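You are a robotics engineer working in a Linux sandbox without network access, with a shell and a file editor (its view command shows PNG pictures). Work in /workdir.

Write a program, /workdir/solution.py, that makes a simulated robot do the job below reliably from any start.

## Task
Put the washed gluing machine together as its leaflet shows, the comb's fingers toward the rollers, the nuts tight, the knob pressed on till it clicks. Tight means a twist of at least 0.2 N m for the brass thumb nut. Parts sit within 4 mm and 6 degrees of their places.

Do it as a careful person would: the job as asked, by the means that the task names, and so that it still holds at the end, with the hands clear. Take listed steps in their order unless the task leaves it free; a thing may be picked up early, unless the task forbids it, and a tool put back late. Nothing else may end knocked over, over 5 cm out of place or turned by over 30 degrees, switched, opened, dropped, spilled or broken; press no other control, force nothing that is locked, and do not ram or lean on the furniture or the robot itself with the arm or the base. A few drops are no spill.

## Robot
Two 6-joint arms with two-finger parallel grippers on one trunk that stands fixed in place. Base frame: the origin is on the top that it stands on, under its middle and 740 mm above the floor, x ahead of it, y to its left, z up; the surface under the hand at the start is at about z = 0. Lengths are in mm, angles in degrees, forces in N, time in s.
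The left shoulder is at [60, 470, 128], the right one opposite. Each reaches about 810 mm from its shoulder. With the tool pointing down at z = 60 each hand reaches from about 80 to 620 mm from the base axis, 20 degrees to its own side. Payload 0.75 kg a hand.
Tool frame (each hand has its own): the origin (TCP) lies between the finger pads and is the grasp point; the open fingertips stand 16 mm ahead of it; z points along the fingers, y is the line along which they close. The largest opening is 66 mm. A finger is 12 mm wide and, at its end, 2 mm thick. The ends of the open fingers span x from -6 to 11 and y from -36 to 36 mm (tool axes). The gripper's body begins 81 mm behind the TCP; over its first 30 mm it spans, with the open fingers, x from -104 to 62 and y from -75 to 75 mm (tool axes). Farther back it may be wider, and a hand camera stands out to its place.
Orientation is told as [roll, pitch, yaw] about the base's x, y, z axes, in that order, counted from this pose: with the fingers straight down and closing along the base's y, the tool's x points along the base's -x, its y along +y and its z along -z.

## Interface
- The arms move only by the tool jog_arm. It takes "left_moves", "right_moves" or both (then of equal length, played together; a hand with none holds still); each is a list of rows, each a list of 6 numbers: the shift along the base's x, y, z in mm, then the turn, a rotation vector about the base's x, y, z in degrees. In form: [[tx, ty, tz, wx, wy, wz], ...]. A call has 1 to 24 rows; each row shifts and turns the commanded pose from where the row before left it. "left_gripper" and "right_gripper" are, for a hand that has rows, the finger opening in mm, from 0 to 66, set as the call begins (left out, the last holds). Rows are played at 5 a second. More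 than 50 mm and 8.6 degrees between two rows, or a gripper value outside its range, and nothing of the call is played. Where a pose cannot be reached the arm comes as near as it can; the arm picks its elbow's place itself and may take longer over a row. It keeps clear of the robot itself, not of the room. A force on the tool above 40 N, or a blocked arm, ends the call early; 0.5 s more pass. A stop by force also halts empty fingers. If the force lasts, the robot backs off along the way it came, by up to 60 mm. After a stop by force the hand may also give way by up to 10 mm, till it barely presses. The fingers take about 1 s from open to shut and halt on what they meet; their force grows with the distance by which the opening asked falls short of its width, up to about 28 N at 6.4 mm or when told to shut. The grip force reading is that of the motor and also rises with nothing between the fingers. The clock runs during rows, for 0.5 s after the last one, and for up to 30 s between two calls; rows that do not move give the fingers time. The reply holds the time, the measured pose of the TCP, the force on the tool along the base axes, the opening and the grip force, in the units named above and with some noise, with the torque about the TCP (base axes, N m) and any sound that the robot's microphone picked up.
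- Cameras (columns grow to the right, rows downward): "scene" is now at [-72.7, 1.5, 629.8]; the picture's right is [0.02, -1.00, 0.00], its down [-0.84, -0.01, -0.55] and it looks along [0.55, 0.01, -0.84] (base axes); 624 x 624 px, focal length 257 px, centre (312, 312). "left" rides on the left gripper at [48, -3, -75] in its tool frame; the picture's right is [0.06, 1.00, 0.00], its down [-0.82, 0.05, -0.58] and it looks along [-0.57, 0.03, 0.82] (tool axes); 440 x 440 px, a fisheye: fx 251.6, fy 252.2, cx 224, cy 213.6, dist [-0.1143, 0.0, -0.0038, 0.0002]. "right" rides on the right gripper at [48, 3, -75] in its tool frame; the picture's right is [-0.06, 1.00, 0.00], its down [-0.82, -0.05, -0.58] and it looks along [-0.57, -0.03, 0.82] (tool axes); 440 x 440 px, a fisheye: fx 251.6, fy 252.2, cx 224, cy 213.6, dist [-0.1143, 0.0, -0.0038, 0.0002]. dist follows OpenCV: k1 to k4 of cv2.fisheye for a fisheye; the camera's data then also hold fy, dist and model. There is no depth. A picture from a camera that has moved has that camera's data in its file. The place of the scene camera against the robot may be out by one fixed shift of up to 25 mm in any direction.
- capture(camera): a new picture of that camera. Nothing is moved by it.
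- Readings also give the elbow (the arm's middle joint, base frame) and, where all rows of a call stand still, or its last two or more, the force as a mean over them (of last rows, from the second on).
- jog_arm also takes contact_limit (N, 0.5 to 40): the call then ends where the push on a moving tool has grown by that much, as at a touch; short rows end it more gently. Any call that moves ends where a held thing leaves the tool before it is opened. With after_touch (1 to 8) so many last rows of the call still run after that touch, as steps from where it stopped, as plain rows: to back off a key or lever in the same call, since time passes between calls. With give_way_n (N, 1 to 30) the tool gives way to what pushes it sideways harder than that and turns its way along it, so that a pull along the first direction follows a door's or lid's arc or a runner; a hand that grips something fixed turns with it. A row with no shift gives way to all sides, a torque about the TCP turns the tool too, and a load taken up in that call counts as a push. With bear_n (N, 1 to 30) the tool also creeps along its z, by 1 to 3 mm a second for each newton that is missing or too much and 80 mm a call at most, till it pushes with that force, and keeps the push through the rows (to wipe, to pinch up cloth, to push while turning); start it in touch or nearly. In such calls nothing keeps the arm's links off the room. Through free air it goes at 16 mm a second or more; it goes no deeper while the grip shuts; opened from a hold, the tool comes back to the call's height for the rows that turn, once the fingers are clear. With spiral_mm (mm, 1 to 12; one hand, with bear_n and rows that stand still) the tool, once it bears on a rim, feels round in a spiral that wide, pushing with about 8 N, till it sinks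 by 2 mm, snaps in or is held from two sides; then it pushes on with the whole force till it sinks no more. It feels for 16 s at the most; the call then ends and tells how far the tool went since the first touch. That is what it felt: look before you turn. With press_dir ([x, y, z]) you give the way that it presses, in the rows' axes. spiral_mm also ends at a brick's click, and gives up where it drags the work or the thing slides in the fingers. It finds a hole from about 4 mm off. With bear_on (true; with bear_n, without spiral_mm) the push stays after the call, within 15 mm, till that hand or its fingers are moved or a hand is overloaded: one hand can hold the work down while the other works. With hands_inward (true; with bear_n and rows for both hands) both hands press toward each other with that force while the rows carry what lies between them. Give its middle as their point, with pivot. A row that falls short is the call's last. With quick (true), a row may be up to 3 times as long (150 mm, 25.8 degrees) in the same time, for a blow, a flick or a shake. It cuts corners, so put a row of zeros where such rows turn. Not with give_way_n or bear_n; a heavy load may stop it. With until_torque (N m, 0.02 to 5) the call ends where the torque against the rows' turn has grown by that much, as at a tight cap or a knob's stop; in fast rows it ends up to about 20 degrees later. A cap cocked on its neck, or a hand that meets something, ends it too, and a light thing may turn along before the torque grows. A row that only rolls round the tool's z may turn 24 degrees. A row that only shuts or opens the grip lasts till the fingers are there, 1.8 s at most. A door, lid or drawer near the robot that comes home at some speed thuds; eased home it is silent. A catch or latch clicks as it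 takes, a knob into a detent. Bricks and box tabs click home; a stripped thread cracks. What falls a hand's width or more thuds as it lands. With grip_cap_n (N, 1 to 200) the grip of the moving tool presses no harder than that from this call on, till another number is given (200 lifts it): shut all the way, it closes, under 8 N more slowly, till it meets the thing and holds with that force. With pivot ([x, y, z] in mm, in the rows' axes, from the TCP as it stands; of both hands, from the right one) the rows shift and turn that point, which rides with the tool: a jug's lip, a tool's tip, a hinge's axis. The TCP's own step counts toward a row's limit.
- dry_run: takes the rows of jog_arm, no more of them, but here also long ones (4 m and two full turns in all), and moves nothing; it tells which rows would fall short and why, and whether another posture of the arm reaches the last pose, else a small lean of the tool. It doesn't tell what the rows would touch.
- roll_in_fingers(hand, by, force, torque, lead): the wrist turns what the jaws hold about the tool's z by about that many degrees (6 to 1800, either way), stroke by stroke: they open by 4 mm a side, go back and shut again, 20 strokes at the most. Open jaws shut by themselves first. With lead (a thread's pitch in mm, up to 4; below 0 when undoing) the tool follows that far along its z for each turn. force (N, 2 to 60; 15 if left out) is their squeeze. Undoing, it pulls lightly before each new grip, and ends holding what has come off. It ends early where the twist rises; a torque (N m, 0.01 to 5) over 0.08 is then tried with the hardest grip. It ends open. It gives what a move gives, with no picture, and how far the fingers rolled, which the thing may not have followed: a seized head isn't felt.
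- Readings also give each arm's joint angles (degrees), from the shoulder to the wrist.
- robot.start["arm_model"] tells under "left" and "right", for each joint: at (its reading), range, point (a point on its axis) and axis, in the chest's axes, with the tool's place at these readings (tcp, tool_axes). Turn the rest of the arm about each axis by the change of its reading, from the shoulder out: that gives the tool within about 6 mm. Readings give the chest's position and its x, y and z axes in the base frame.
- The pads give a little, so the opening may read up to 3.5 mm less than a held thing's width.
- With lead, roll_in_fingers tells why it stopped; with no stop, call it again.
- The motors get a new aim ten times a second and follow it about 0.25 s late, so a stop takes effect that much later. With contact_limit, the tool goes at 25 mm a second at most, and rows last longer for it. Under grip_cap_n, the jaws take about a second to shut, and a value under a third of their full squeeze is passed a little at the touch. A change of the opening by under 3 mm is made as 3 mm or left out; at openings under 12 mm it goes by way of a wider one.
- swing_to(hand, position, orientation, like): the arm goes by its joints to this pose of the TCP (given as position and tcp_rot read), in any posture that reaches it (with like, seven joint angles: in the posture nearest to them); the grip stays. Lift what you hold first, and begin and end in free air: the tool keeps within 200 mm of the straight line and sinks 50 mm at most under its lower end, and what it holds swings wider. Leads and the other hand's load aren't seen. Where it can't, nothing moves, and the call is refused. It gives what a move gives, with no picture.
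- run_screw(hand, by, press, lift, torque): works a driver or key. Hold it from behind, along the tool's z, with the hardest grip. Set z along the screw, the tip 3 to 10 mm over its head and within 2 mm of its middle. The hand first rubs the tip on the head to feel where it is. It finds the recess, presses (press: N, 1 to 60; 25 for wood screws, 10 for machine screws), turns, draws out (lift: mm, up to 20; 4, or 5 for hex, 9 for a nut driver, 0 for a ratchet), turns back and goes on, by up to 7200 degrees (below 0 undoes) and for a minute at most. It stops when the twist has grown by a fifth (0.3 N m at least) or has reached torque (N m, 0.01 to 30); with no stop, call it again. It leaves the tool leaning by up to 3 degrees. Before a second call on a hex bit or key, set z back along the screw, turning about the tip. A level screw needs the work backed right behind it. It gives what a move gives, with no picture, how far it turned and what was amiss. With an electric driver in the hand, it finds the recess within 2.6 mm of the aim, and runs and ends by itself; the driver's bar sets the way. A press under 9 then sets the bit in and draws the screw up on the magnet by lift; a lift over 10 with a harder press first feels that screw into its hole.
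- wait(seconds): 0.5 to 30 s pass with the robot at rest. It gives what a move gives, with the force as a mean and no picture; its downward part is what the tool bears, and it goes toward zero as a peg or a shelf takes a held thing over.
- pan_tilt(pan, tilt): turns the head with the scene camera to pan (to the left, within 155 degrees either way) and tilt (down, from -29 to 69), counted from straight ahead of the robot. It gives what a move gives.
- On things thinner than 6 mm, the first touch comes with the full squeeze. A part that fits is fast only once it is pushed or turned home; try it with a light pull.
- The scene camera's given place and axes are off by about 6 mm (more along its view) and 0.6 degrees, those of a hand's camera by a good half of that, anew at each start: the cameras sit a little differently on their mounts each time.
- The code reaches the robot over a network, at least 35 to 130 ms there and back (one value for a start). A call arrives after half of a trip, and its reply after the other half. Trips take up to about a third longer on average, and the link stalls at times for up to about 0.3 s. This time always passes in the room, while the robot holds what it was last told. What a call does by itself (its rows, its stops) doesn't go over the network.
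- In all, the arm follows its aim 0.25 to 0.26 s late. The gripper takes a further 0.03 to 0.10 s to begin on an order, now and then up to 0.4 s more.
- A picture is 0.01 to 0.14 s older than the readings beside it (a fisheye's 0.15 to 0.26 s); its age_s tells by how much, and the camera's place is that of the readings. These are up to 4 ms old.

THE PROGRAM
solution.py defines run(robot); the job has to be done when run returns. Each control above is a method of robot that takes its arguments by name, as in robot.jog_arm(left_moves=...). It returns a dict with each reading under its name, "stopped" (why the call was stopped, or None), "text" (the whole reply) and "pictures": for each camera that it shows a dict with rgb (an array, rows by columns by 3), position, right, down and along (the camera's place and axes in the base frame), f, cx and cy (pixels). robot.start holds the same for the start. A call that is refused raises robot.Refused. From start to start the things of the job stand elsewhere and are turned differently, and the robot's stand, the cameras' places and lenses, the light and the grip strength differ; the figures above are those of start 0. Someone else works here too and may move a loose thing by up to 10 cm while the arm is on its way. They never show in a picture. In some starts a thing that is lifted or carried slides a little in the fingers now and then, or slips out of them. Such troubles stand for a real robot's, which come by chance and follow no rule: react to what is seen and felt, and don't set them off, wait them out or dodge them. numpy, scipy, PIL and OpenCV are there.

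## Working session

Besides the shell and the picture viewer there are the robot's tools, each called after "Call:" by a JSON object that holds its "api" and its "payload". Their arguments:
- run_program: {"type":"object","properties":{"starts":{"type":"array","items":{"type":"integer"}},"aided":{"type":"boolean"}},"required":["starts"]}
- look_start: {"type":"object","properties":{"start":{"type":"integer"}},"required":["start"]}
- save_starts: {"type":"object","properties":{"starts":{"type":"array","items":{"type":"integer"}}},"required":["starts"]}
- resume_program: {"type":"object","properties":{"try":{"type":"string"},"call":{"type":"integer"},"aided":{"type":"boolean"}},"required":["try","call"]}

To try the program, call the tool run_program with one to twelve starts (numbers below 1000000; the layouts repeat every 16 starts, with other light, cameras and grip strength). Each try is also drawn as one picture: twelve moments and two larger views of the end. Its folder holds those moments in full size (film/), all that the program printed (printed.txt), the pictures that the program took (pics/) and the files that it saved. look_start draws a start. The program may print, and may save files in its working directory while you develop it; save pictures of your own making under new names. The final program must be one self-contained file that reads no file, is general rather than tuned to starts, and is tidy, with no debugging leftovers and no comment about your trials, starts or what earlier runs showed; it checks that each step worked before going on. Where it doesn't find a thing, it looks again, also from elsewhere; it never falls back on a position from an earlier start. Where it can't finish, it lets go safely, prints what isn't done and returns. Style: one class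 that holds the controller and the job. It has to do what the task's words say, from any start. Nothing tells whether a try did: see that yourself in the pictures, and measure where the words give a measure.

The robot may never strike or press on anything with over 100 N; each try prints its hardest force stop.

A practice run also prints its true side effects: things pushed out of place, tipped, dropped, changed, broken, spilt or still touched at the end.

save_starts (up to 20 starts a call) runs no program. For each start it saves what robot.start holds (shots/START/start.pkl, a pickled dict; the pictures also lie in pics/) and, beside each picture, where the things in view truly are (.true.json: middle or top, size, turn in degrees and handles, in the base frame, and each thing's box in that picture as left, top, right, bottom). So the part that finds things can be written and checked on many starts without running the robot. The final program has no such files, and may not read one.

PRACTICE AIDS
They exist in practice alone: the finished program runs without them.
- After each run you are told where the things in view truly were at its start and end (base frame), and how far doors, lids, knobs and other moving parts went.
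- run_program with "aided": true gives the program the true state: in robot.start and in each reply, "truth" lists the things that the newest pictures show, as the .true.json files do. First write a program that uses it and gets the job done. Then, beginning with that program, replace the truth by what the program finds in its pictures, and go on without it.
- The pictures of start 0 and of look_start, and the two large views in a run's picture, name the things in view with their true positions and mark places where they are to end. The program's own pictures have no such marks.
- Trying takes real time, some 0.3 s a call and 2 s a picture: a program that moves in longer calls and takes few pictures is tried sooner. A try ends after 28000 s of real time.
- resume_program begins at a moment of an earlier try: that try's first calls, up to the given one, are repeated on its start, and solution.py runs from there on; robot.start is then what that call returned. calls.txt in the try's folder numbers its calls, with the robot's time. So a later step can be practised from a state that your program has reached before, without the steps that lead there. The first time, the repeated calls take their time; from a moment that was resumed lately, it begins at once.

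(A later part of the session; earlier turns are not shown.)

Call:
{"api": "run_program", "payload": {"starts": [257,258,259,260,262,264,266,300,270]}}

```text
start 257: the program ran to its end; ended at 1959 s after 987 calls; force stops 0; side effects: none; picture: runs/055_start257/film.png
truly, at the start (base frame, mm): glue pan middle [438.0, 63.0, 14.0], turned -90.0 degrees; bronze half bearing middle [106.0, 15.0, 8.0], turned 160.0 degrees; white spacer block middle [316.0, 163.0, 21.0], turned 177.0 degrees; bronze half bearing middle [247.0, -305.0, 8.0], turned -53.0 degrees; black cap bar middle [544.0, -462.0, 6.0], turned -86.0 degrees; bronze half bearing middle [270.0, -193.0, 8.0], turned 127.0 degrees; white spacer block middle [557.0, -340.0, 21.0], turned -103.0 degrees; bronze half bearing middle [120.0, -301.0, 8.0], turned -125.0 degrees; black cap bar middle [459.0, -115.0, 6.0], turned 178.0 degrees; brass glue roller middle [261.0, 382.0, 38.0], turned 159.0 degrees; rubber feed roller middle [328.0, 365.0, 28.0], turned 159.0 degrees; steel metering roller middle [384.0, 343.0, 27.0], turned 159.0 degrees; pick-off comb middle [518.0, 360.0, 11.0], turned -91.0 degrees; brass thumb nut middle [268.0, -410.0, 7.0], turned -132.0 degrees; brass thumb nut middle [197.0, -234.0, 7.0], turned -72.0 degrees; brass thumb nut middle [439.0, -339.0, 7.0], turned -89.0 degrees
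truly, at the end (base frame, mm): glue pan middle [301.0, -1.0, 22.0], turned -90.0 degrees; bronze half bearing middle [300.0, 100.0, 44.0], turned -90.0 degrees; white spacer block middle [300.0, 100.0, 73.0], turned -90.0 degrees; bronze half bearing middle [300.0, 100.0, 102.0], turned 90.0 degrees; black cap bar middle [300.0, 100.0, 117.0], turned 89.0 degrees; white spacer block middle [300.0, -100.0, 73.0], turned -90.0 degrees; bronze half bearing middle [300.0, -100.0, 102.0], turned 90.0 degrees; black cap bar middle [300.0, -101.0, 117.0], turned 90.0 degrees; brass glue roller middle [300.0, -6.0, 52.0], turned 0.0 degrees; rubber feed roller middle [301.0, -1.0, 94.0], turned -180.0 degrees; steel metering roller middle [342.0, -1.0, 52.0], turned 0.0 degrees; pick-off comb middle [263.0, 0.0, 67.0], turned -90.0 degrees; brass thumb nut middle [275.0, 100.0, 130.0], turned -65.0 degrees; brass thumb nut middle [325.0, -100.0, 130.0], turned -70.0 degrees; brass thumb nut middle [275.0, -100.0, 130.0], turned -51.0 degrees; brass thumb nut middle [325.0, 100.0, 130.0], turned 64.0 degrees
[63 222s cpu113] comb:3 [296.00   1.00]
Setback: the bearing does not lie where it was seen.
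[987 1959s cpu386] undone [] wall 2297 MB 356

start 258: the program ran to its end; ended at 1973 s after 977 calls; force stops 0; side effects: none; picture: runs/055_start258/film.png
truly, at the start (base frame, mm): glue pan middle [457.0, 92.0, 14.0], turned 105.0 degrees; bronze half bearing middle [559.0, -418.0, 8.0], turned 6.0 degrees; white spacer block middle [178.0, -293.0, 21.0], turned -155.0 degrees; bronze half bearing middle [252.0, -333.0, 8.0], turned -99.0 degrees; black cap bar middle [154.0, -103.0, 6.0], turned 86.0 degrees; bronze half bearing middle [443.0, -228.0, 8.0], turned -81.0 degrees; white spacer block middle [539.0, -348.0, 21.0], turned 129.0 degrees; bronze half bearing middle [376.0, -417.0, 8.0], turned -58.0 degrees; black cap bar middle [321.0, -306.0, 6.0], turned 12.0 degrees; brass glue roller middle [159.0, 244.0, 38.0], turned 174.0 degrees; rubber feed roller middle [229.0, 245.0, 28.0], turned 174.0 degrees; steel metering roller middle [289.0, 239.0, 27.0], turned 174.0 degrees; pick-off comb middle [346.0, 214.0, 24.0], turned 77.0 degrees; brass thumb nut middle [390.0, -273.0, 7.0], turned 144.0 degrees; brass thumb nut middle [68.0, -261.0, 7.0], turned -24.0 degrees; brass thumb nut middle [173.0, -192.0, 7.0], turned -152.0 degrees
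truly, at the end (base frame, mm): glue pan middle [300.0, -51.0, 22.0], turned -90.0 degrees; bronze half bearing middle [300.0, 50.0, 44.0], turned -90.0 degrees; white spacer block middle [300.0, 50.0, 73.0], turned -90.0 degrees; bronze half bearing middle [300.0, -150.0, 102.0], turned -90.0 degrees; black cap bar middle [299.0, 50.0, 117.0], turned -90.0 degrees; white spacer block middle [300.0, -150.0, 73.0], turned -90.0 degrees; bronze half bearing middle [300.0, 50.0, 102.0], turned 90.0 degrees; black cap bar middle [300.0, -150.0, 117.0], turned -90.0 degrees; brass glue roller middle [300.0, -56.0, 52.0], turned -180.0 degrees; rubber feed roller middle [300.0, -49.0, 94.0], turned -180.0 degrees; steel metering roller middle [342.0, -51.0, 52.0], turned 180.0 degrees; pick-off comb middle [263.0, -51.0, 67.0], turned -90.0 degrees; brass thumb nut middle [275.0, -150.0, 130.0], turned -178.0 degrees; brass thumb nut middle [325.0, 50.0, 130.0], turned -20.0 degrees; brass thumb nut middle [275.0, 50.0, 130.0], turned -146.0 degrees; brass thumb nut middle [325.0, -150.0, 130.0], turned -33.0 degrees
[57 203s cpu95] spac:3 [303.00 -48.00]
Setback: the pan does not lie where it was seen.
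[977 1973s cpu383] undone [] wall 2317 MB 377

start 259: the program ran to its end; ended at 2389 s after 1149 calls; force stops 0; side effects: none; picture: runs/055_start259/film.png
truly, at the start (base frame, mm): 
truly, at the end (base frame, mm): glue pan middle [301.0, -50.0, 22.0], turned -90.0 degrees; white spacer block middle [300.0, 51.0, 73.0], turned 90.0 degrees; bronze half bearing middle [300.0, 50.0, 102.0], turned 90.0 degrees; black cap bar middle [300.0, 51.0, 117.0], turned -90.0 degrees; bronze half bearing middle [300.0, 51.0, 44.0], turned -90.0 degrees; white spacer block middle [300.0, -150.0, 73.0], turned -90.0 degrees; bronze half bearing middle [300.0, -150.0, 102.0], turned 90.0 degrees; black cap bar middle [301.0, -150.0, 117.0], turned -90.0 degrees; brass glue roller middle [300.0, -56.0, 52.0], turned -180.0 degrees; rubber feed roller middle [300.0, -50.0, 94.0], turned 0.0 degrees; steel metering roller middle [342.0, -50.0, 52.0], turned 180.0 degrees; pick-off comb middle [263.0, -51.0, 67.0], turned -90.0 degrees; brass thumb nut middle [275.0, -150.0, 130.0], turned 42.0 degrees; brass thumb nut middle [325.0, 50.0, 130.0], turned -177.0 degrees; brass thumb nut middle [325.0, -150.0, 130.0], turned -179.0 degrees; brass thumb nut middle [275.0, 50.0, 130.0], turned 0.0 degrees
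[53 186s cpu89] complete [297.00 -46.00]
Setback: the bearing does not go home.
Setback: the steel roller slipped out of the left hand.
Setback: the bearing slipped out of the left hand.
Setback: the nut slipped out of the right hand.
[1149 2389s cpu488] undone [] wall 2704 MB 336

start 260: the program ran to its end; ended at 2232 s after 1133 calls; force stops 0; side effects: none; picture: runs/055_start260/film.png
truly, at the start (base frame, mm): glue pan middle [451.0, -44.0, 14.0], turned 95.0 degrees; bronze half bearing middle [167.0, -90.0, 8.0], turned -143.0 degrees; white spacer block middle [312.0, -285.0, 21.0], turned 158.0 degrees; bronze half bearing middle [119.0, -324.0, 8.0], turned -130.0 degrees; black cap bar middle [445.0, -175.0, 6.0], turned -67.0 degrees; bronze half bearing middle [164.0, -226.0, 8.0], turned -60.0 degrees; white spacer block middle [254.0, -517.0, 21.0], turned -1.0 degrees; bronze half bearing middle [278.0, -350.0, 8.0], turned -125.0 degrees; black cap bar middle [476.0, -349.0, 6.0], turned 105.0 degrees; brass glue roller middle [159.0, 262.0, 38.0], turned 178.0 degrees; rubber feed roller middle [228.0, 267.0, 28.0], turned 178.0 degrees; steel metering roller middle [288.0, 264.0, 27.0], turned 178.0 degrees; pick-off comb middle [498.0, 275.0, 11.0], turned 89.0 degrees; brass thumb nut middle [378.0, -384.0, 7.0], turned -1.0 degrees; brass thumb nut middle [208.0, -543.0, 7.0], turned -2.0 degrees; brass thumb nut middle [333.0, -384.0, 7.0], turned -77.0 degrees
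truly, at the end (base frame, mm): glue pan middle [301.0, -49.0, 22.0], turned 90.0 degrees; bronze half bearing middle [300.0, 50.0, 44.0], turned -90.0 degrees; white spacer block middle [300.0, 50.0, 73.0], turned -90.0 degrees; bronze half bearing middle [300.0, -150.0, 102.0], turned -90.0 degrees; black cap bar middle [301.0, -150.0, 117.0], turned 90.0 degrees; white spacer block middle [300.0, -150.0, 73.0], turned -90.0 degrees; bronze half bearing middle [300.0, 50.0, 102.0], turned 90.0 degrees; black cap bar middle [299.0, 50.0, 117.0], turned -90.0 degrees; brass glue roller middle [299.0, -56.0, 52.0], turned 180.0 degrees; rubber feed roller middle [300.0, -49.0, 94.0], turned 180.0 degrees; steel metering roller middle [342.0, -51.0, 52.0], turned 0.0 degrees; pick-off comb middle [263.0, -50.0, 67.0], turned -90.0 degrees; brass thumb nut middle [275.0, 50.0, 130.0], turned 66.0 degrees; brass thumb nut middle [275.0, -150.0, 130.0], turned 37.0 degrees; brass thumb nut middle [325.0, 50.0, 130.0], turned 3.0 degrees; brass thumb nut middle [325.0, -150.0, 130.0], turned 40.0 degrees
[51 172s cpu82] complete [299.00 -51.00]
Setback: the steel roller slipped out of the left hand.
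Setback: the right arm was halted: stopped in row 3 (right hand): the arm was blocked (hand on something outside); the commanded pose is now the measured one.
[1133 2232s cpu397] undone [] wall 2444 MB 369

start 262: the program ran to its end; ended at 1899 s after 986 calls; force stops 0; side effects: none; picture: runs/055_start262/film.png
truly, at the start (base frame, mm): 
truly, at the end (base frame, mm): glue pan middle [300.0, 1.0, 22.0], turned -90.0 degrees; bronze half bearing middle [300.0, 100.0, 44.0], turned -90.0 degrees; white spacer block middle [300.0, -100.0, 73.0], turned -90.0 degrees; bronze half bearing middle [300.0, -100.0, 102.0], turned 90.0 degrees; black cap bar middle [300.0, -100.0, 117.0], turned 90.0 degrees; white spacer block middle [300.0, 100.0, 73.0], turned -90.0 degrees; bronze half bearing middle [300.0, 100.0, 102.0], turned 90.0 degrees; black cap bar middle [299.0, 100.0, 117.0], turned 90.0 degrees; brass glue roller middle [300.0, -7.0, 52.0], turned -180.0 degrees; rubber feed roller middle [300.0, 1.0, 94.0], turned -180.0 degrees; steel metering roller middle [342.0, -1.0, 52.0], turned 180.0 degrees; pick-off comb middle [262.0, 1.0, 67.0], turned -90.0 degrees; brass thumb nut middle [325.0, 100.0, 130.0], turned -3.0 degrees; brass thumb nut middle [325.0, -100.0, 130.0], turned 130.0 degrees; brass thumb nut middle [275.0, -100.0, 130.0], turned -40.0 degrees; brass thumb nut middle [275.0, 100.0, 130.0], turned 31.0 degrees
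[55 192s cpu94] complete [300.00   2.00]
[986 1898s cpu326] undone [] wall 2133 MB 331

start 264: the program ran to its end; ended at 2421 s after 1197 calls; force stops 0; side effects: none; picture: runs/055_start264/film.png
truly, at the start (base frame, mm): 
truly, at the end (base frame, mm): glue pan middle [200.0, 1.0, 22.0], turned -90.0 degrees; bronze half bearing middle [200.0, 100.0, 44.0], turned 90.0 degrees; white spacer block middle [200.0, 100.0, 73.0], turned -90.0 degrees; bronze half bearing middle [200.0, -100.0, 102.0], turned -90.0 degrees; black cap bar middle [199.0, 100.0, 117.0], turned -90.0 degrees; white spacer block middle [200.0, -100.0, 73.0], turned 90.0 degrees; bronze half bearing middle [200.0, 100.0, 102.0], turned -90.0 degrees; black cap bar middle [201.0, -100.0, 117.0], turned 90.0 degrees; brass glue roller middle [200.0, -6.0, 52.0], turned -180.0 degrees; rubber feed roller middle [200.0, 0.0, 94.0], turned -180.0 degrees; steel metering roller middle [242.0, -1.0, 52.0], turned 180.0 degrees; pick-off comb middle [162.0, 1.0, 67.0], turned -90.0 degrees; brass thumb nut middle [175.0, 100.0, 130.0], turned -55.0 degrees; brass thumb nut middle [175.0, -100.0, 130.0], turned 20.0 degrees; brass thumb nut middle [225.0, 100.0, 130.0], turned -88.0 degrees; brass thumb nut middle [225.0, -100.0, 130.0], turned 138.0 degrees
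[53 194s cpu97] complete [200.00   2.00]
Setback: the bearing slipped out of the right hand.
[1197 2421s cpu551] undone [] wall 2809 MB 373

start 266: the program ran to its end; ended at 1810 s after 939 calls; force stops 1, the hardest at 40 N; side effects: none; picture: runs/055_start266/film.png
truly, at the start (base frame, mm): 
truly, at the end (base frame, mm): glue pan middle [301.0, -150.0, 22.0], turned -90.0 degrees; bronze half bearing middle [300.0, -250.0, 44.0], turned 90.0 degrees; white spacer block middle [300.0, -250.0, 73.0], turned -90.0 degrees; bronze half bearing middle [300.0, -50.0, 102.0], turned -90.0 degrees; black cap bar middle [299.0, -251.0, 117.0], turned 90.0 degrees; bronze half bearing middle [300.0, -49.0, 44.0], turned 90.0 degrees; white spacer block middle [300.0, -49.0, 73.0], turned -90.0 degrees; bronze half bearing middle [300.0, -250.0, 102.0], turned -90.0 degrees; black cap bar middle [300.0, -50.0, 117.0], turned -90.0 degrees; brass glue roller middle [300.0, -156.0, 52.0], turned -180.0 degrees; rubber feed roller middle [300.0, -149.0, 94.0], turned 0.0 degrees; steel metering roller middle [342.0, -151.0, 52.0], turned 0.0 degrees; pick-off comb middle [262.0, -151.0, 67.0], turned -90.0 degrees; brass thumb nut middle [275.0, -50.0, 130.0], turned 107.0 degrees; brass thumb nut middle [325.0, -250.0, 130.0], turned -104.0 degrees; brass thumb nut middle [275.0, -250.0, 130.0], turned 47.0 degrees
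[60 213s cpu105] complete [ 298.00 -148.00]
Setback: the right arm was halted: stopped in row 1 (right hand): the force on the tool passed its limit at 40 N (the readings are from after the stop); the commanded pose is now the measured one.
[939 1810s cpu303] undone [] wall 2068 MB 316

start 300: the program ran to its end; ended at 2206 s after 1069 calls; force stops 0; side effects: none; picture: runs/055_start300/film.png
truly, at the start (base frame, mm): 
truly, at the end (base frame, mm): glue pan middle [201.0, -51.0, 22.0], turned 90.0 degrees; white spacer block middle [200.0, -150.0, 73.0], turned 90.0 degrees; bronze half bearing middle [200.0, -150.0, 102.0], turned -90.0 degrees; black cap bar middle [200.0, 50.0, 117.0], turned -89.0 degrees; bronze half bearing middle [200.0, 50.0, 44.0], turned -90.0 degrees; black cap bar middle [200.0, -150.0, 117.0], turned -90.0 degrees; brass glue roller middle [200.0, -56.0, 52.0], turned -180.0 degrees; rubber feed roller middle [200.0, -50.0, 94.0], turned 180.0 degrees; steel metering roller middle [242.0, -51.0, 52.0], turned 180.0 degrees; pick-off comb middle [163.0, -50.0, 67.0], turned -90.0 degrees; brass thumb nut middle [175.0, -150.0, 130.0], turned -18.0 degrees; brass thumb nut middle [225.0, -150.0, 130.0], turned 175.0 degrees; brass thumb nut middle [175.0, 50.0, 130.0], turned 180.0 degrees; brass thumb nut middle [225.0, 50.0, 130.0], turned 35.0 degrees; black winding knob middle [201.0, -177.0, 52.0], turned 0.0 degrees; stamped proof lid middle [540.0, 530.0, 13.0], turned -96.0 degrees
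[59 240s cpu115] comb:2 [200.00 -50.00]
Setback: the brass roller slipped out of the left hand.
Setback: the nut slipped out of the left hand.
[1069 2206s cpu438] undone [] wall 2501 MB 370

start 270: the program ran to its end; ended at 2454 s after 1192 calls; force stops 0; side effects: none; picture: runs/055_start270/film.png
truly, at the start (base frame, mm): glue pan middle [362.0, -109.0, 14.0], turned 103.0 degrees; bronze half bearing middle [101.0, -326.0, 8.0], turned -40.0 degrees; white spacer block middle [268.0, -544.0, 21.0], turned -92.0 degrees; bronze half bearing middle [21.0, -292.0, 8.0], turned -89.0 degrees; black cap bar middle [199.0, -318.0, 6.0], turned 10.0 degrees; bronze half bearing middle [514.0, -420.0, 8.0], turned -150.0 degrees; white spacer block middle [203.0, -236.0, 21.0], turned 41.0 degrees; bronze half bearing middle [235.0, -446.0, 8.0], turned -85.0 degrees; black cap bar middle [239.0, -397.0, 6.0], turned -82.0 degrees; brass glue roller middle [145.0, 218.0, 38.0], turned -164.0 degrees; rubber feed roller middle [210.0, 245.0, 28.0], turned -164.0 degrees; steel metering roller middle [267.0, 262.0, 27.0], turned -164.0 degrees; pick-off comb middle [403.0, 299.0, 19.0], turned 6.0 degrees; brass thumb nut middle [28.0, -224.0, 7.0], turned 136.0 degrees; brass thumb nut middle [367.0, -480.0, 7.0], turned -19.0 degrees; brass thumb nut middle [150.0, -357.0, 7.0], turned -89.0 degrees
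truly, at the end (base frame, mm): glue pan middle [201.0, -51.0, 22.0], turned 90.0 degrees; white spacer block middle [200.0, 50.0, 73.0], turned 90.0 degrees; bronze half bearing middle [200.0, -150.0, 102.0], turned 90.0 degrees; black cap bar middle [199.0, -150.0, 117.0], turned -90.0 degrees; bronze half bearing middle [200.0, 50.0, 44.0], turned 90.0 degrees; white spacer block middle [200.0, -150.0, 73.0], turned -90.0 degrees; bronze half bearing middle [200.0, 50.0, 102.0], turned 90.0 degrees; black cap bar middle [200.0, 50.0, 117.0], turned -90.0 degrees; brass glue roller middle [199.0, -56.0, 52.0], turned 180.0 degrees; rubber feed roller middle [200.0, -49.0, 94.0], turned 180.0 degrees; steel metering roller middle [242.0, -50.0, 52.0], turned 0.0 degrees; pick-off comb middle [163.0, -49.0, 67.0], turned -90.0 degrees; brass thumb nut middle [175.0, -150.0, 130.0], turned -108.0 degrees; brass thumb nut middle [225.0, 50.0, 130.0], turned 30.0 degrees; brass thumb nut middle [225.0, -150.0, 130.0], turned -105.0 degrees; brass thumb nut middle [175.0, 50.0, 130.0], turned 4.0 degrees
[49 183s cpu88] complete [201.00 -49.00]
Setback: the pan does not lie where it was seen.
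Setback: the cap bar slipped out of the right hand.
Setback: the nut slipped out of the left hand.
[1192 2454s cpu495] undone [] wall 2756 MB 366
```

```bash
cd /workdir; ls; cat dev/build.sh; wc -l src/*; ls -d runs/* 2>/dev/null | tail -20
```

```text
cache
dev
pics
runs
shots
solution.py
solution_final_ctx11.py
src
src_bak10
src_bak11
src_bak12
src_bak5
src_bak6
src_bak7
src_bak8
src_bak9
start0
#!/bin/bash
# build.sh exp.py : solution.py = sources + dev harness + experiment ; no argument: the final program
cd /workdir
if [ -z "$1" ]; then cat src/[0-9]*.py | grep -vE '^\s*self\.note\(|#dev$' > solution.py; else cat src/[0-9]*.py dev/harness.py dev/$1 > solution.py; fi
python -c "import ast;ast.parse(open('solution.py').read())"; wc -l solution.py
   284 src/10_geometry.py
   143 src/20_models.py
   272 src/30_vision.py
   268 src/35_detect.py
    87 src/40_table.py
   190 src/45_plan.py
   406 src/50_control.py
   529 src/60_handle.py
  2179 total
runs/052_start28
runs/053_start28
runs/054_start236
runs/054_start245
runs/054_start247
runs/054_start248
runs/054_start252
runs/054_start253
runs/054_start254
runs/054_start268
runs/054_start284
runs/055_start257
runs/055_start258
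runs/055_start259
runs/055_start260
runs/055_start262
runs/055_start264
runs/055_start266
runs/055_start270
runs/055_start300
```

```bash
cd /workdir; ls runs/055_start260; grep -n -i -B12 -A12 "blocked" runs/055_start260/notes.txt | cut -c1-220 | head -90; cat runs/055_start260/printed.txt | head -30
```

```text
calls.txt
ck1.pkl
ck10.pkl
ck11.pkl
ck12.pkl
ck13.pkl
ck14.pkl
ck15.pkl
ck16.pkl
ck17.pkl
ck18.pkl
ck2.pkl
ck3.pkl
ck4.pkl
ck5.pkl
ck6.pkl
ck7.pkl
ck8.pkl
ck9.pkl
film
film.png
log.pkl
notes.txt
pics
pics.pkl
printed.txt
solution.py
465-[1098 2167s L245] hold 0.56 112 [-0.29 -0.18 -0.37 -0.13 -0.28  0.21] frame 0.76 228
466-[1098 2167s L245] FEEL [-1.07 -6.04 -1.23]
467-[1102 2172s L246] CHECK [ -1.06 -11.15  -1.48   1.61  -0.00  -0.20] 11.74
468-[1102 2172s L246] PRESS right [ 0.00  0.87 -0.50] -1.04
469-[1107 2181s L247] line_up 2 [ 0.67  0.22 -0.22] [0.03 0.31 0.02]
470-[1109 2184s L247] push 8 [-0.8, -18.3, -0.2] [10.82 -7.72 -4.48] False
471-[1110 2186s L247] push 14 [2.9, -22.2, -1.8] [12.58 -7.28 -3.94] False
472-[1111 2188s L247] push 19 [2.7, -26.7, -0.6] [12.94 -7.09 -3.65] False
473-[1112 2189s L247] TEXT [ 6.54  0.03 -1.03  0.04  1.99 -0.28] []
474-[1112 2189s L247] push 24 [4.4, -30.3, -0.4] [13.05 -7.01 -3.56] False
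475-[1113 2191s L247] TEXT [ 7.24 -0.05 -1.05  0.17  2.16 -0.13] []
476-[1113 2191s L247] push 28 [3.0, -35.0, -1.3] [13.20 -6.71 -3.56] False
477:[1114 2192s L247] STOP stopped in row 3 (right hand): the arm was blocked (hand on something outside); the comman
478:[1114 2192s L247] SETBACK the right arm was halted: stopped in row 3 (right hand): the arm was blocked (hand on something outside); the commanded pose is now the measured one do:2144 press_home:2081 play:2269 play:13
479-[1119 2202s L248] ===== 17 knob
480-[1120 2202s L249] CHECK [-0.49 -5.96 -5.11  1.54 -0.00 -0.50] 6.55
481-[1120 2202s L249] PRESS right [ 0.00  0.87 -0.50] -1.04
482-[1126 2215s L250] line_up 2 [-0.07 -0.20  0.80] [ 0.09  0.11 -0.23]
483-[1128 2218s L250] push 8 [-3.1, -14.0, 0.4] [ 3.92 -1.97 -3.41] False
484-[1129 2220s L250] push 14 [-1.3, -18.0, 1.0] [ 4.61 -1.07 -3.08] False
485-[1130 2222s L250] SOUND snap
486-[1130 2222s L250] push 19 [-2.9, -23.9, 2.1] [ 4.23 -0.57 -3.28] True
487-[1132 2225s L250] DONE 18 call 1132 wall 2439
[51 172s cpu82] complete [299.00 -51.00]
Setback: the steel roller slipped out of the left hand.
Setback: the right arm was halted: stopped in row 3 (right hand): the arm was blocked (hand on something outside); the commanded pose is now the measured one.
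[1133 2232s cpu397] undone [] wall 2444 MB 369
```

```bash
cd /workdir; cat src/10_geometry.py src/20_models.py
```

```text
"""Put the gluing machine together with two soft arms and their cameras.

Lengths are in mm and angles in degrees.  Poses are 4 x 4 matrices; "world" is the robot's base
frame, "machine" has its origin on the table under the middle slots, x to the rear, y to the left.
"""
import contextlib
import functools
import itertools
import math
from types import SimpleNamespace as Record

import cv2
import numpy as np
from scipy.spatial.transform import Rotation

AXES = np.eye(3)
Setback = RuntimeError  # a step did not go as planned and has to be taken up again


# ---------------------------------------------------------------------------------- poses

def rigid(rotation, at=(0, 0, 0)):
    matrix = np.eye(4)
    matrix[:3, :3], matrix[:3, 3] = rotation, at
    return matrix


def spin(axis, angle):
    """Rotation matrix about the x (0), y (1) or z (2) axis."""
    c, s = math.cos(math.radians(angle)), math.sin(math.radians(angle))
    return np.array((((1, 0, 0), (0, c, -s), (0, s, c)), ((c, 0, s), (0, 1, 0), (-s, 0, c)),
                     ((c, -s, 0), (s, c, 0), (0, 0, 1)))[axis])


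def pose(x=0, y=0, z=0, roll=0, pitch=0, yaw=0):
    return rigid(spin(2, yaw) @ spin(1, pitch) @ spin(0, roll), (x, y, z))


def inverse(matrix):
    return rigid(matrix[:3, :3].T, -matrix[:3, 3] @ matrix[:3, :3])


def carry(matrix, points):
    return points @ matrix[:3, :3].T + matrix[:3, 3]


def twist(step):
    """The pose made of a shift and a rotation vector."""
    return rigid(Rotation.from_rotvec(step[3:], degrees=True).as_matrix(), step[:3])


def between(first, second):
    """Shift and rotation vector, in the outer axes, that lead from one pose to another."""
    turn = Rotation.from_matrix(second[:3, :3] @ first[:3, :3].T).as_rotvec(degrees=True)
    return np.r_[second[:3, 3] - first[:3, 3], turn]


def moved(matrix, step):
    """The pose shifted, and turned about its own origin, in the outer axes."""
    return rigid(twist(step)[:3, :3] @ matrix[:3, :3], matrix[:3, 3] + step[:3])


def lifted(matrix, height):
    return rigid(matrix[:3, :3], matrix[:3, 3] + (0, 0, height))


def norm(vector):
    return np.linalg.norm(vector, axis=-1)


def unit(vector):
    return vector / norm(vector)[..., None]


def spread(sigmas, rotation=AXES):
    """Covariance of a small pose change whose deviations are given along the rotation's axes."""
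    both = np.kron(np.eye(2), rotation)
    return both @ np.diag(np.square(sigmas)) @ both.T


# ---------------------------------------------------------------------------------- the arms

SHOULDERS = {"left": np.array((60., 470, 128)), "right": np.array((60., -470, 128))}
UPPER_ARM, FOREARM, HAND = 305.94, 300.0, 199.8
UPPER_CORNERS = np.array(((-22, 40, 0), (-22, -40, 0)))  # of the housing at the upper arm's bend
JOINT_RANGE = np.array(((-135, -62, 14, -100, 14, -168), (135, 78, 150, 100, 121, 168)))
AIM_RANGE = JOINT_RANGE + np.array(((-5,), (5,)))
BENDING = np.array((0, -0.5, 1, 0, -0.5, 0))  # bends the elbow and keeps the direction of arm and hand
FRICTION = np.array((0.28, 0.55, 0.42, 0.12, 0.15, 0.28))  # how far each joint trails its aim
SOFTNESS = np.array((0.72, 0.22, 0.22, 0.75, 0.5, 0.6))  # and how far it gives, per N m
TIP = np.array((3.9, 0, 15.2))  # middle of the fingertips, tool axes
DOWN = pose(pitch=180)


def limbs(hand, q):
    """Elbow, wrist and tool pose at these joint angles."""
    upper = spin(2, q[0]) @ spin(1, q[1])
    fore = upper @ spin(1, q[2])
    elbow = SHOULDERS[hand] + UPPER_ARM * upper[:, 2]
    wrist = elbow + FOREARM * fore[:, 2]
    rotation = fore @ spin(2, q[3]) @ spin(1, q[4]) @ spin(2, q[5])
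    return elbow, wrist, rigid(rotation, wrist + HAND * rotation[:, 2])


def forward(hand, q):
    return limbs(hand, q)[2]


def joints(hand, tool):
    """Elbow-up joint angles for a tool pose; out of reach, those of the stretched arm."""
    x, y, z = tool[:3, 3] - HAND * tool[:3, 2] - SHOULDERS[hand]
    cosine = (x * x + y * y + z * z - UPPER_ARM ** 2 - FOREARM ** 2) / (2 * UPPER_ARM * FOREARM)
    bend = math.acos(min(max(cosine, -1), 1))
    lean = math.atan2(math.hypot(x, y), z) - math.atan2(
        FOREARM * math.sin(bend), UPPER_ARM + FOREARM * math.cos(bend))
    arm = np.degrees((math.atan2(y, x), lean, bend))
    m = (spin(2, arm[0]) @ spin(1, arm[1] + arm[2])).T @ tool[:3, :3]
    return np.r_[arm, np.degrees((math.atan2(m[1, 2], m[0, 2]), math.acos(min(m[2, 2], 1)),
                                  math.atan2(m[2, 1], -m[2, 0])))]


def in_rows(hand, start, end):
    """Joint angles on the way to the end, in steps that are short enough for a row."""
    step = between(forward(hand, start), forward(hand, end))
    turn = norm(step[3:]) / (8.2 if norm(step[:3]) > 1e-6 else 23)
    return np.linspace(start, end, int(max(norm(step[:3]) / 46, turn)) + 2)[1:]


def giving(hand, q, point, force):
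    """How far beyond these joint angles the aims must lie for a point of the tool to push with a force."""
    levers = [carry(forward(hand, q + step), point) - carry(forward(hand, q), point) for step in 0.01 * np.eye(6)]
    return SOFTNESS * (np.array(levers) @ force) / math.radians(0.01) / 1000


def in_range(q):
    return bool(np.all((q > JOINT_RANGE[0]) & (q < JOINT_RANGE[1])))


def confined(q, limits):
    """Joint angles brought within limits; an arm that is stretched too far keeps its direction."""
    return np.clip(q + max(limits[0, 2] - q[2], 0) * BENDING, *limits)


def flexed(q, errors):
    """True joint angles from the motors' readings: offsets plus give under the hand's weight."""
    a, b, c, d = np.radians((q[1], q[1] + q[2], q[3], q[4]))
    weight = (0, math.sin(a) + math.sin(b), math.sin(b), -math.sin(b) * math.sin(c) * math.sin(d),
              math.sin(b) * math.cos(c) * math.cos(d) + math.cos(b) * math.sin(d), 0)
    return q + errors[:6] + errors[6:12] * weight


def finger_section(z, gap):
    """Corners of one finger's cross-section at this z of the tool."""
    back = TIP[2] - z
    near = np.interp(back, (0, 59, 67), (8.7, 20.5, 31.5))
    inner, outer = gap / 2 + 0.1 * back, gap / 2 + min(2.1 + 0.44 * back, 28)
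    far = max(-1 - 0.366 * back, -28)
    return np.array(((far, inner, z), (near, inner, z), (near, outer, z), (far, outer, z)))


def grid(*spans, step):
    """Points on the surface of a box."""
    ticks = [np.linspace(a, b, int((b - a) / step) + 2) for a, b in spans]
    points = np.stack(np.meshgrid(*ticks), -1).reshape(-1, len(spans))
    return points[(np.abs(points[..., None] - np.array(spans)) < 1e-6).any((1, 2))]


HAND_BODY = np.vstack([grid(*box, step=7) for box in (
    ((-24, 26), (-76, 76), (-116, -74)), ((-105, -56), (-23, 23), (-138, -96)),
    ((33, 63), (-14, 14), (-98, -66)))] + [grid((-40, 40), (-35, 35), (-235, -116), step=14)])


@functools.lru_cache(None)
def hand_points(gap):
    """Points all over the gripper, in tool axes."""
    points = [HAND_BODY]
    for z in np.r_[TIP[2] + 0.5, 13:-12:-4, -12:-82:-7]:
        (x0, y0, _), _, (x1, y1, _), _ = finger_section(z, gap)
        ring = grid((x0, x1), (y0, y1), step=3.5 if z > -12 else 6)
        points += [np.c_[ring * (1, side), np.full(len(ring), z)] for side in (1, -1)]
    return np.vstack(points)


# ---------------------------------------------------------------------------------- shapes

def across(axis):
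    return [a for a in range(3) if a != axis]


def circle(rod, level, count):
    """Points and tangents on a rod's rim; a rod is (axis, a, b, low, high, radius)."""
    axis, a, b, _, _, radius = rod
    u, v = AXES[across(axis)]
    turn = (np.arange(count)[:, None] + 0.5) * 2 * np.pi / count
    return ((a + radius * np.cos(turn)) * u + (b + radius * np.sin(turn)) * v + level * AXES[axis],
            np.cos(turn) * v - np.sin(turn) * u)


def line(start, end, step):
    count = max(round(norm(end - start) / step), 1)
    return (start + np.outer((np.arange(count) + 0.5) / count, end - start),
            np.tile(unit(end - start), (count, 1)))


def inside(shape, points):
    def within(rod):
        axis, a, b, low, high, radius = rod
        return ((norm(points[:, across(axis)] - (a, b)) < radius)
                & (points[:, axis] > low) & (points[:, axis] < high))

    solid = ((points[:, None] > shape.boxes[..., 0])
             & (points[:, None] < shape.boxes[..., 1])).all(2).any(1)
    for rod in shape.rods:
        solid |= within(rod)
    for rod in shape.holes:
        solid &= ~within(rod)
    return solid


def make_shape(boxes=(), rods=(), holes=(), lines=(), step=1.5):
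    """A solid of boxes and rods less bored holes, with its sharp edges and its convex pieces."""
    def ordered(rod):
        return (*rod[:3], *sorted(rod[3:5]), rod[5])

    def chunks(low, high):
        ticks = np.linspace(low, high, int((high - low) / 45) + 2)
        return list(zip(ticks, ticks[1:]))

    shape = Record(boxes=np.sort(np.reshape(boxes, (-1, 3, 2)).astype(float)), step=step, pieces=[],
                   rods=[ordered(rod) for rod in rods], holes=[ordered(rod) for rod in holes])
    edges = [line(np.array(a, float), np.array(b, float), step) for a, b in lines]
    for box in shape.boxes:
        corners = np.array(list(itertools.product(*box)))
        edges += [line(a, b, step) for a, b in itertools.combinations(corners, 2)
                  if np.count_nonzero(a != b) == 1]
        shape.pieces += [np.array(list(itertools.product(*spans)))
                         for spans in itertools.product(*(chunks(*span) for span in box))]
    for rod in shape.rods + shape.holes:
        edges += [circle(rod, end, max(round(6.3 * rod[5] / step), 8)) for end in rod[3:5]]
    for rod in shape.rods:
        shape.pieces += [np.vstack([circle(rod, end, 16)[0] for end in ends])
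                         for ends in chunks(*rod[3:5])]
    points, tangents = map(np.vstack, zip(*edges))
    u = unit(np.cross(tangents, (0.53, 0.31, 0.79)))
    v = np.cross(tangents, u)
    filled = sum(inside(shape, points + 0.25 * (math.cos(t) * u + math.sin(t) * v)).astype(int)
                 for t in np.arange(16) * np.pi / 8)
    sharp = (filled % 16 > 0) & (np.abs(filled - 8) > 1)
    shape.points, shape.tangents = points[sharp], tangents[sharp]
    return shape


def outline(shape, eye):
    """Edge points and tangents of a shape, with the rods' contours as seen from the eye."""
    edges = [(shape.points, shape.tangents)]
    for axis, a, b, low, high, radius in shape.rods:
        u, v = AXES[across(axis)]
        da, db = eye @ u - a, eye @ v - b
        for side in (1, -1):
            turn = math.atan2(db, da) + side * math.acos(min(radius / math.hypot(da, db), 1))
            foot = (a + radius * math.cos(turn)) * u + (b + radius * math.sin(turn)) * v
            edges.append(line(foot + low * AXES[axis], foot + high * AXES[axis], shape.step))
    return map(np.vstack, zip(*edges))


def hidden(shape, eye, points, shrink=0.15):
    """Which points the shape hides from the eye."""
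    ray = points - eye
    ray[np.abs(ray) < 1e-9] = 1e-9
    mask = np.zeros(len(points), bool)
    for box in shape.boxes:
        near, far = (box[:, 0] + shrink - eye) / ray, (box[:, 1] - shrink - eye) / ray
        enter, leave = np.minimum(near, far).max(1), np.maximum(near, far).min(1)
        mask |= (enter < leave) & (enter < 1) & (leave > 0)
    for axis, a, b, low, high, radius in shape.rods:
        flat, offset = ray[:, across(axis)], eye[across(axis)] - (a, b)
        square, mixed = (flat * flat).sum(1), flat @ offset
        root = np.sqrt(np.maximum(mixed ** 2 - square * (offset @ offset - (radius - shrink) ** 2), 0))
        near, far = (np.array([[low + shrink], [high - shrink]]) - eye[axis]) / ray[:, axis]
        enter = np.maximum((-mixed - root) / square, np.minimum(near, far))
        leave = np.minimum((root - mixed) / square, np.maximum(near, far))
        mask |= (enter < leave) & (enter < 1) & (leave > 0)
    return mask


# ---------------------------------------------------------------------------------- the machine

SIDES = (1, -1)
PLATE = ((-62, -49.6, 74), (-49.6, -42.4, 56), (-42.4, -34, 74), (-34, -12.6, 111),
         (-12.6, 12.6, 36), (12.6, 34, 111), (34, 37.4, 74), (37.4, 46.6, 48),
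         (46.6, 62, 74))  # a side plate's columns: from x, to x, top
FOOT = (72, 125, 8)  # half the depth and width of the frame's foot, and its height
SIDE_PLATES = make_shape([(a, b, 95 * side, 105 * side, FOOT[2], top) for side in SIDES for a, b, top in PLATE],
                         [(2, x, 100 * side, 111, 133.5, 3) for side in SIDES for x in (-25, 25)])
FRAME = make_shape([((-FOOT[0], FOOT[0]), (-FOOT[1], FOOT[1]), (0, FOOT[2])), *SIDE_PLATES.boxes],
                   SIDE_PLATES.rods, step=2.5)
LABEL = make_shape([(-65, -51, -32, 32, 7, 8)])  # on the foot, and of much the same colour as brass


def make_kind(name, colour, count, shape, plan, rests, grips, flips=(), axis=None, play=(1.5, 1, 1),
              trim=None, stands=None, falls=()):
    """A sort of part.  Its own axes are those of the machine when it is in place.

    The plan is its rough width and length from above.  A rest is its height, roll and pitch as it is
    laid out, and the play is how far these may be off; the stands are the rests in which it may be
    set down, and the falls those in which it may land.  Flips, and turns about the axis, leave the
    part as it was.  The trim is the colour of its thin pieces, and how far along it they reach.
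    """
    turns = [np.eye(4)]
    if axis is not None:
        turns = [rigid(spin(axis, angle)) for angle in range(0, 360, 15)]
    for flip in flips:
        turns += [rigid(spin(flip, 180)) @ turn for turn in turns]
    coats = [(colour, shape.pieces)]
    if trim:
        thin = [np.sort(np.ptp(piece, axis=0))[1] < 17 and np.abs(piece[:, 1]).max() < trim[1]
                for piece in shape.pieces]
        coats = [(tint, [piece for piece, flag in zip(shape.pieces, thin) if flag == wanted])
                 for tint, wanted in ((colour, False), (trim[0], True))]
    rests, stands, falls = ([pose(0, 0, *rest) for rest in group] for group in (rests, stands or rests, falls))
    return Record(name=name, coats=coats, count=count, shape=shape, plan=plan, grips=grips, holds=None,
                  rests=rests, stands=stands, falls=falls, play=play, axis=axis, turns=turns,
                  cloud=np.unique(np.vstack(shape.pieces + [shape.points[::4]]).round(1), axis=0))


def grip(point, closing, width, cost=0, bite=0):
    """The fingertips reach to a point of a part, or a bite beyond it, and close along this direction."""
    return Record(point=point, closing=closing, width=width, cost=cost, bite=bite)


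def block(half, grooves):
    """A bearing or a spacer: a core between two flanges, grooved for the shafts."""
    return make_shape(
        [(-12, 12, -5.85, 5.85, -half, half)] + [(-16, 16, 5.85 * s, 9.5 * s, -half, half) for s in SIDES],
        holes=[(1, 0, half * end, -9.5, 9.5, 5.6) for end in grooves],
        lines=[((5.6 * s, -9.5, half * end), (5.6 * s, 9.5, half * end)) for s in SIDES for end in grooves])


def roller(body, shaft, collars, right_end=-112):
    return make_shape(rods=[(1, 0, 0, -70, 70, body), (1, 0, 0, right_end, -70, shaft), (1, 0, 0, 70, 112, shaft)]
                      + [(1, 0, 0, *collar) for collar in collars], step=2)


X, Y, Z = AXES
BEARING = make_kind(
    "bearing", "yellow", 4, block(8, (1,)), (28, 22), [(8, 0, 0), (8, 180, 0)],
    [grip((0, 0, 0), Y, 19), grip((0, 0, -2.6), Y, 19), grip((0, 0, 0), X, 32, 8)], (2,),
    stands=[(8, 0, 0), (8, 180, 0), (16, 0, 90)], falls=[(16, 0, 90), (9.5, 90, 0)])
SPACER = make_kind(
    "spacer", "pale", 2, block(21, SIDES), (30, 24), [(21, 0, 0)],
    [grip((0, 0, 9), Y, 19), grip((0, 0, 9), X, 32, 8)], (0, 2), falls=[(16, 0, 90), (9.5, 90, 0)])
CAP = make_kind(
    "cap bar", "black", 2,
    make_shape([(-35, 35, -9, 9, -6, 6)], holes=[(2, 25 * s, 0, -6, 6, 4) for s in SIDES]),
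    (70, 18), [(6, 0, 0)], [grip((0, 0, 0), Y, 18, bite=1), grip((0, 0, 0), Z, 12, 8)], (0, 2),
    stands=[(6, 0, 0), (13.5, 45, 0)], falls=[(9, 90, 0)])
NUT = make_kind(
    "nut", "yellow", 4,
    make_shape(rods=[(2, 0, 0, -3.5, 6.5, 12.45), (2, 0, 0, -6.5, -3.5, 7)], holes=[(2, 0, 0, -6.5, 6.5, 3.6)]),
    (24, 24), [(6.5, 0, 0)], [grip((0, 0, 1.5), Y, 25.5, 8 - 2 * bite, bite) for bite in (4, 2.4, 0.5)], axis=2,
    stands=[(6.5, 0, 0), (12.5, 90, 0)], falls=[(6.5, 180, 0), (12.5, 90, 0)])
HUB = make_shape(rods=NUT.shape.rods[1:], step=1)  # a nut's underside
PAN = make_kind(
    "pan", "pale", 1,
    make_shape([(-34, 34, -80, 80, -14, -12)] + [(32 * s, 34 * s, -80, 80, -12, 14) for s in SIDES]
               + [(-32, 32, 78 * s, 80 * s, -12, 14) for s in SIDES], step=2.5),
    (70, 160), [(14, 0, 0)], [grip((33, 0, 0), X, 2)], (2,))
PAN.coats = [("pale", [grid((-34, 34), (-80, 80), (14, 14), step=80)])]  # its outside mirrors the mat
BRASS = make_kind(
    "brass roller", "yellow", 1, roller(25.8, 5, ((86, 90, 8.2), (-90, -86, 8.2), (-114, -112, 8.2)), -128),
    (52, 140), [(38, 0, 0)], [grip((0, 0, 0), X, 52, bite=5)], axis=1, play=(5, 2, 1), trim=("shaft", 200),
    stands=[(26, 0, 0)], falls=[(26, 0, 0)])
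STUB = make_shape(rods=BRASS.shape.rods[-1:] + [(1, 0, 0, -128, -114, 5)], step=1)  # its end for the knob
RUBBER = make_kind(
    "rubber roller", "black", 1, roller(16, 5, ((86, 90, 8.2), (-90, -86, 8.2))),
    (32, 140), [(28, 0, 0)], [grip((0, 0, 0), X, 32, bite=5)], (2,), axis=1, play=(5, 2, 1), trim=("shaft", 200),
    stands=[(16, 0, 0)], falls=[(16, 0, 0)])
STEEL = make_kind(
    "steel roller", "mirror", 1, roller(15, 4, ((90.3, 94.2, 7.3), (-94.2, -90.3, 7.3))),
    (30, 140), [(27, 0, 0)], [grip((0, 0, 0), X, 30, bite=3)], (2,), axis=1, play=(5, 2, 1), trim=("shaft", 200),
    stands=[(15, 0, 0)], falls=[(15, 0, 0)])
BLADES = (-54, -27, 27, 54)  # where the comb has its fingers
COMB = make_kind(
    "comb", "mirror", 1,
    make_shape([(-2.65, 2.65, -111, 111, -11, 11)] + [(-6.3, 6.3, 90.2 * s, 93.5 * s, -11, 11) for s in SIDES]
               + [(2.65, 25, y - 3, y + 3, 1, 3) for y in BLADES], step=2),
    (5, 222), [(13, 0, 0), (24, 0, 0), (10, 0, -90), (15, 0, 44), (18, 0, 130)],
    [grip((0, 0, -2), X, 5.3), grip((10, 0, 2), Y, 60, 25, bite=2), grip((0, 0, 0), Z, 22, 8, bite=1.5)],
    play=(6, 3, 10), trim=("blade", 80),
    stands=[(11, 0, 0), (6.3, 0, -90)], falls=[(11, 180, 0)])
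KNOB = make_kind(
    "knob", "black", 1, make_shape(rods=[(1, 0, 0, -14, 14, 20.5)], holes=[(1, 0, 0, 0, 14, 6.2)]),
    (40, 28), [(31, 0, 0)], [grip((0, 0, 0), X, 41, bite=3)], axis=1, play=(3, 3, 1),
    stands=[(20.5, 0, 0)], falls=[(20.5, 0, 0), (14, 90, 0)])
ENDED = (BRASS, KNOB)  # these look much the same either way round, and fit only one way
KINDS = (BRASS, RUBBER, STEEL, PAN, COMB, KNOB, CAP, SPACER, BEARING, NUT)


def make_step(kind, seat, gates, past=4, rub=False, back=Z, nudge=(0, 0, 0), drop=0, room=0, slack=3,
              lean=(0, 57)):
    """A part and its seat in the machine.

    It goes in against 'back' and may catch at the gates, so far short of its seat; it is through
    one when it is seen 'past' it, and some parts may be rubbed through.  Once in, it is nudged by
    so much.  Where the hand has no room at the seat it is let go 'drop' short of it, give or take
    the slack; the hand's pose is planned 'room' above it, leaning by an angle in the span 'lean'.
    """
    hover = max(gates[0] + 25, 155 - seat[2, 3]) if back[2] else gates[0] + 20
    return Record(kind=kind, seat=seat, gate=gates[0], gates=gates, back=back, hover=hover, past=past, rub=rub,
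                  nudge=np.array(nudge), drop=drop, room=room, lean=lean, slack=slack, misses=0)


TIGHT = 0.2  # N m, for a nut
STROKE = 160  # the wrist turns a nut from so far on one side to so far on the other
NUT_PAD = TIP - (3, 0, 0)  # a nut has to be held near the tool's axis
STEPS = (  # in the leaflet's order
    [make_step(BEARING, pose(0, 100 * s, 44), [75], nudge=(0, 4 * s, 0), drop=6, room=8, slack=4.5) for s in SIDES]
    + [make_step(PAN, pose(0, 0, 22), [8], past=3, drop=1, room=4),
       make_step(BRASS, pose(0, 0, 52), [8.2], past=3, rub=True, slack=5.5),
       make_step(COMB, pose(-46, 0, 67), [18], rub=True),
       make_step(STEEL, pose(42, 0, 52), [29.3], rub=True, drop=14, room=33, slack=7)]
    + [make_step(SPACER, pose(0, 100 * s, 73), [59], nudge=(0, 4 * s, 0)) for s in SIDES]
    + [make_step(RUBBER, pose(0, 0, 94), [8.2], past=3, rub=True, slack=5.5)]
    + [make_step(BEARING, pose(0, 100 * s, 102, roll=180), [17]) for s in SIDES]
    + [make_step(CAP, pose(0, 100 * s, 117), [22.5, 10], rub=True) for s in SIDES]
    + [make_step(NUT, pose(x, 100 * s, 129.5), [11.5], past=1.6, lean=(0, 3)) for s in SIDES for x in (25, -25)]
    + [make_step(KNOB, pose(0, -127, 52), [15], back=-Y, lean=(25, 57))])
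```

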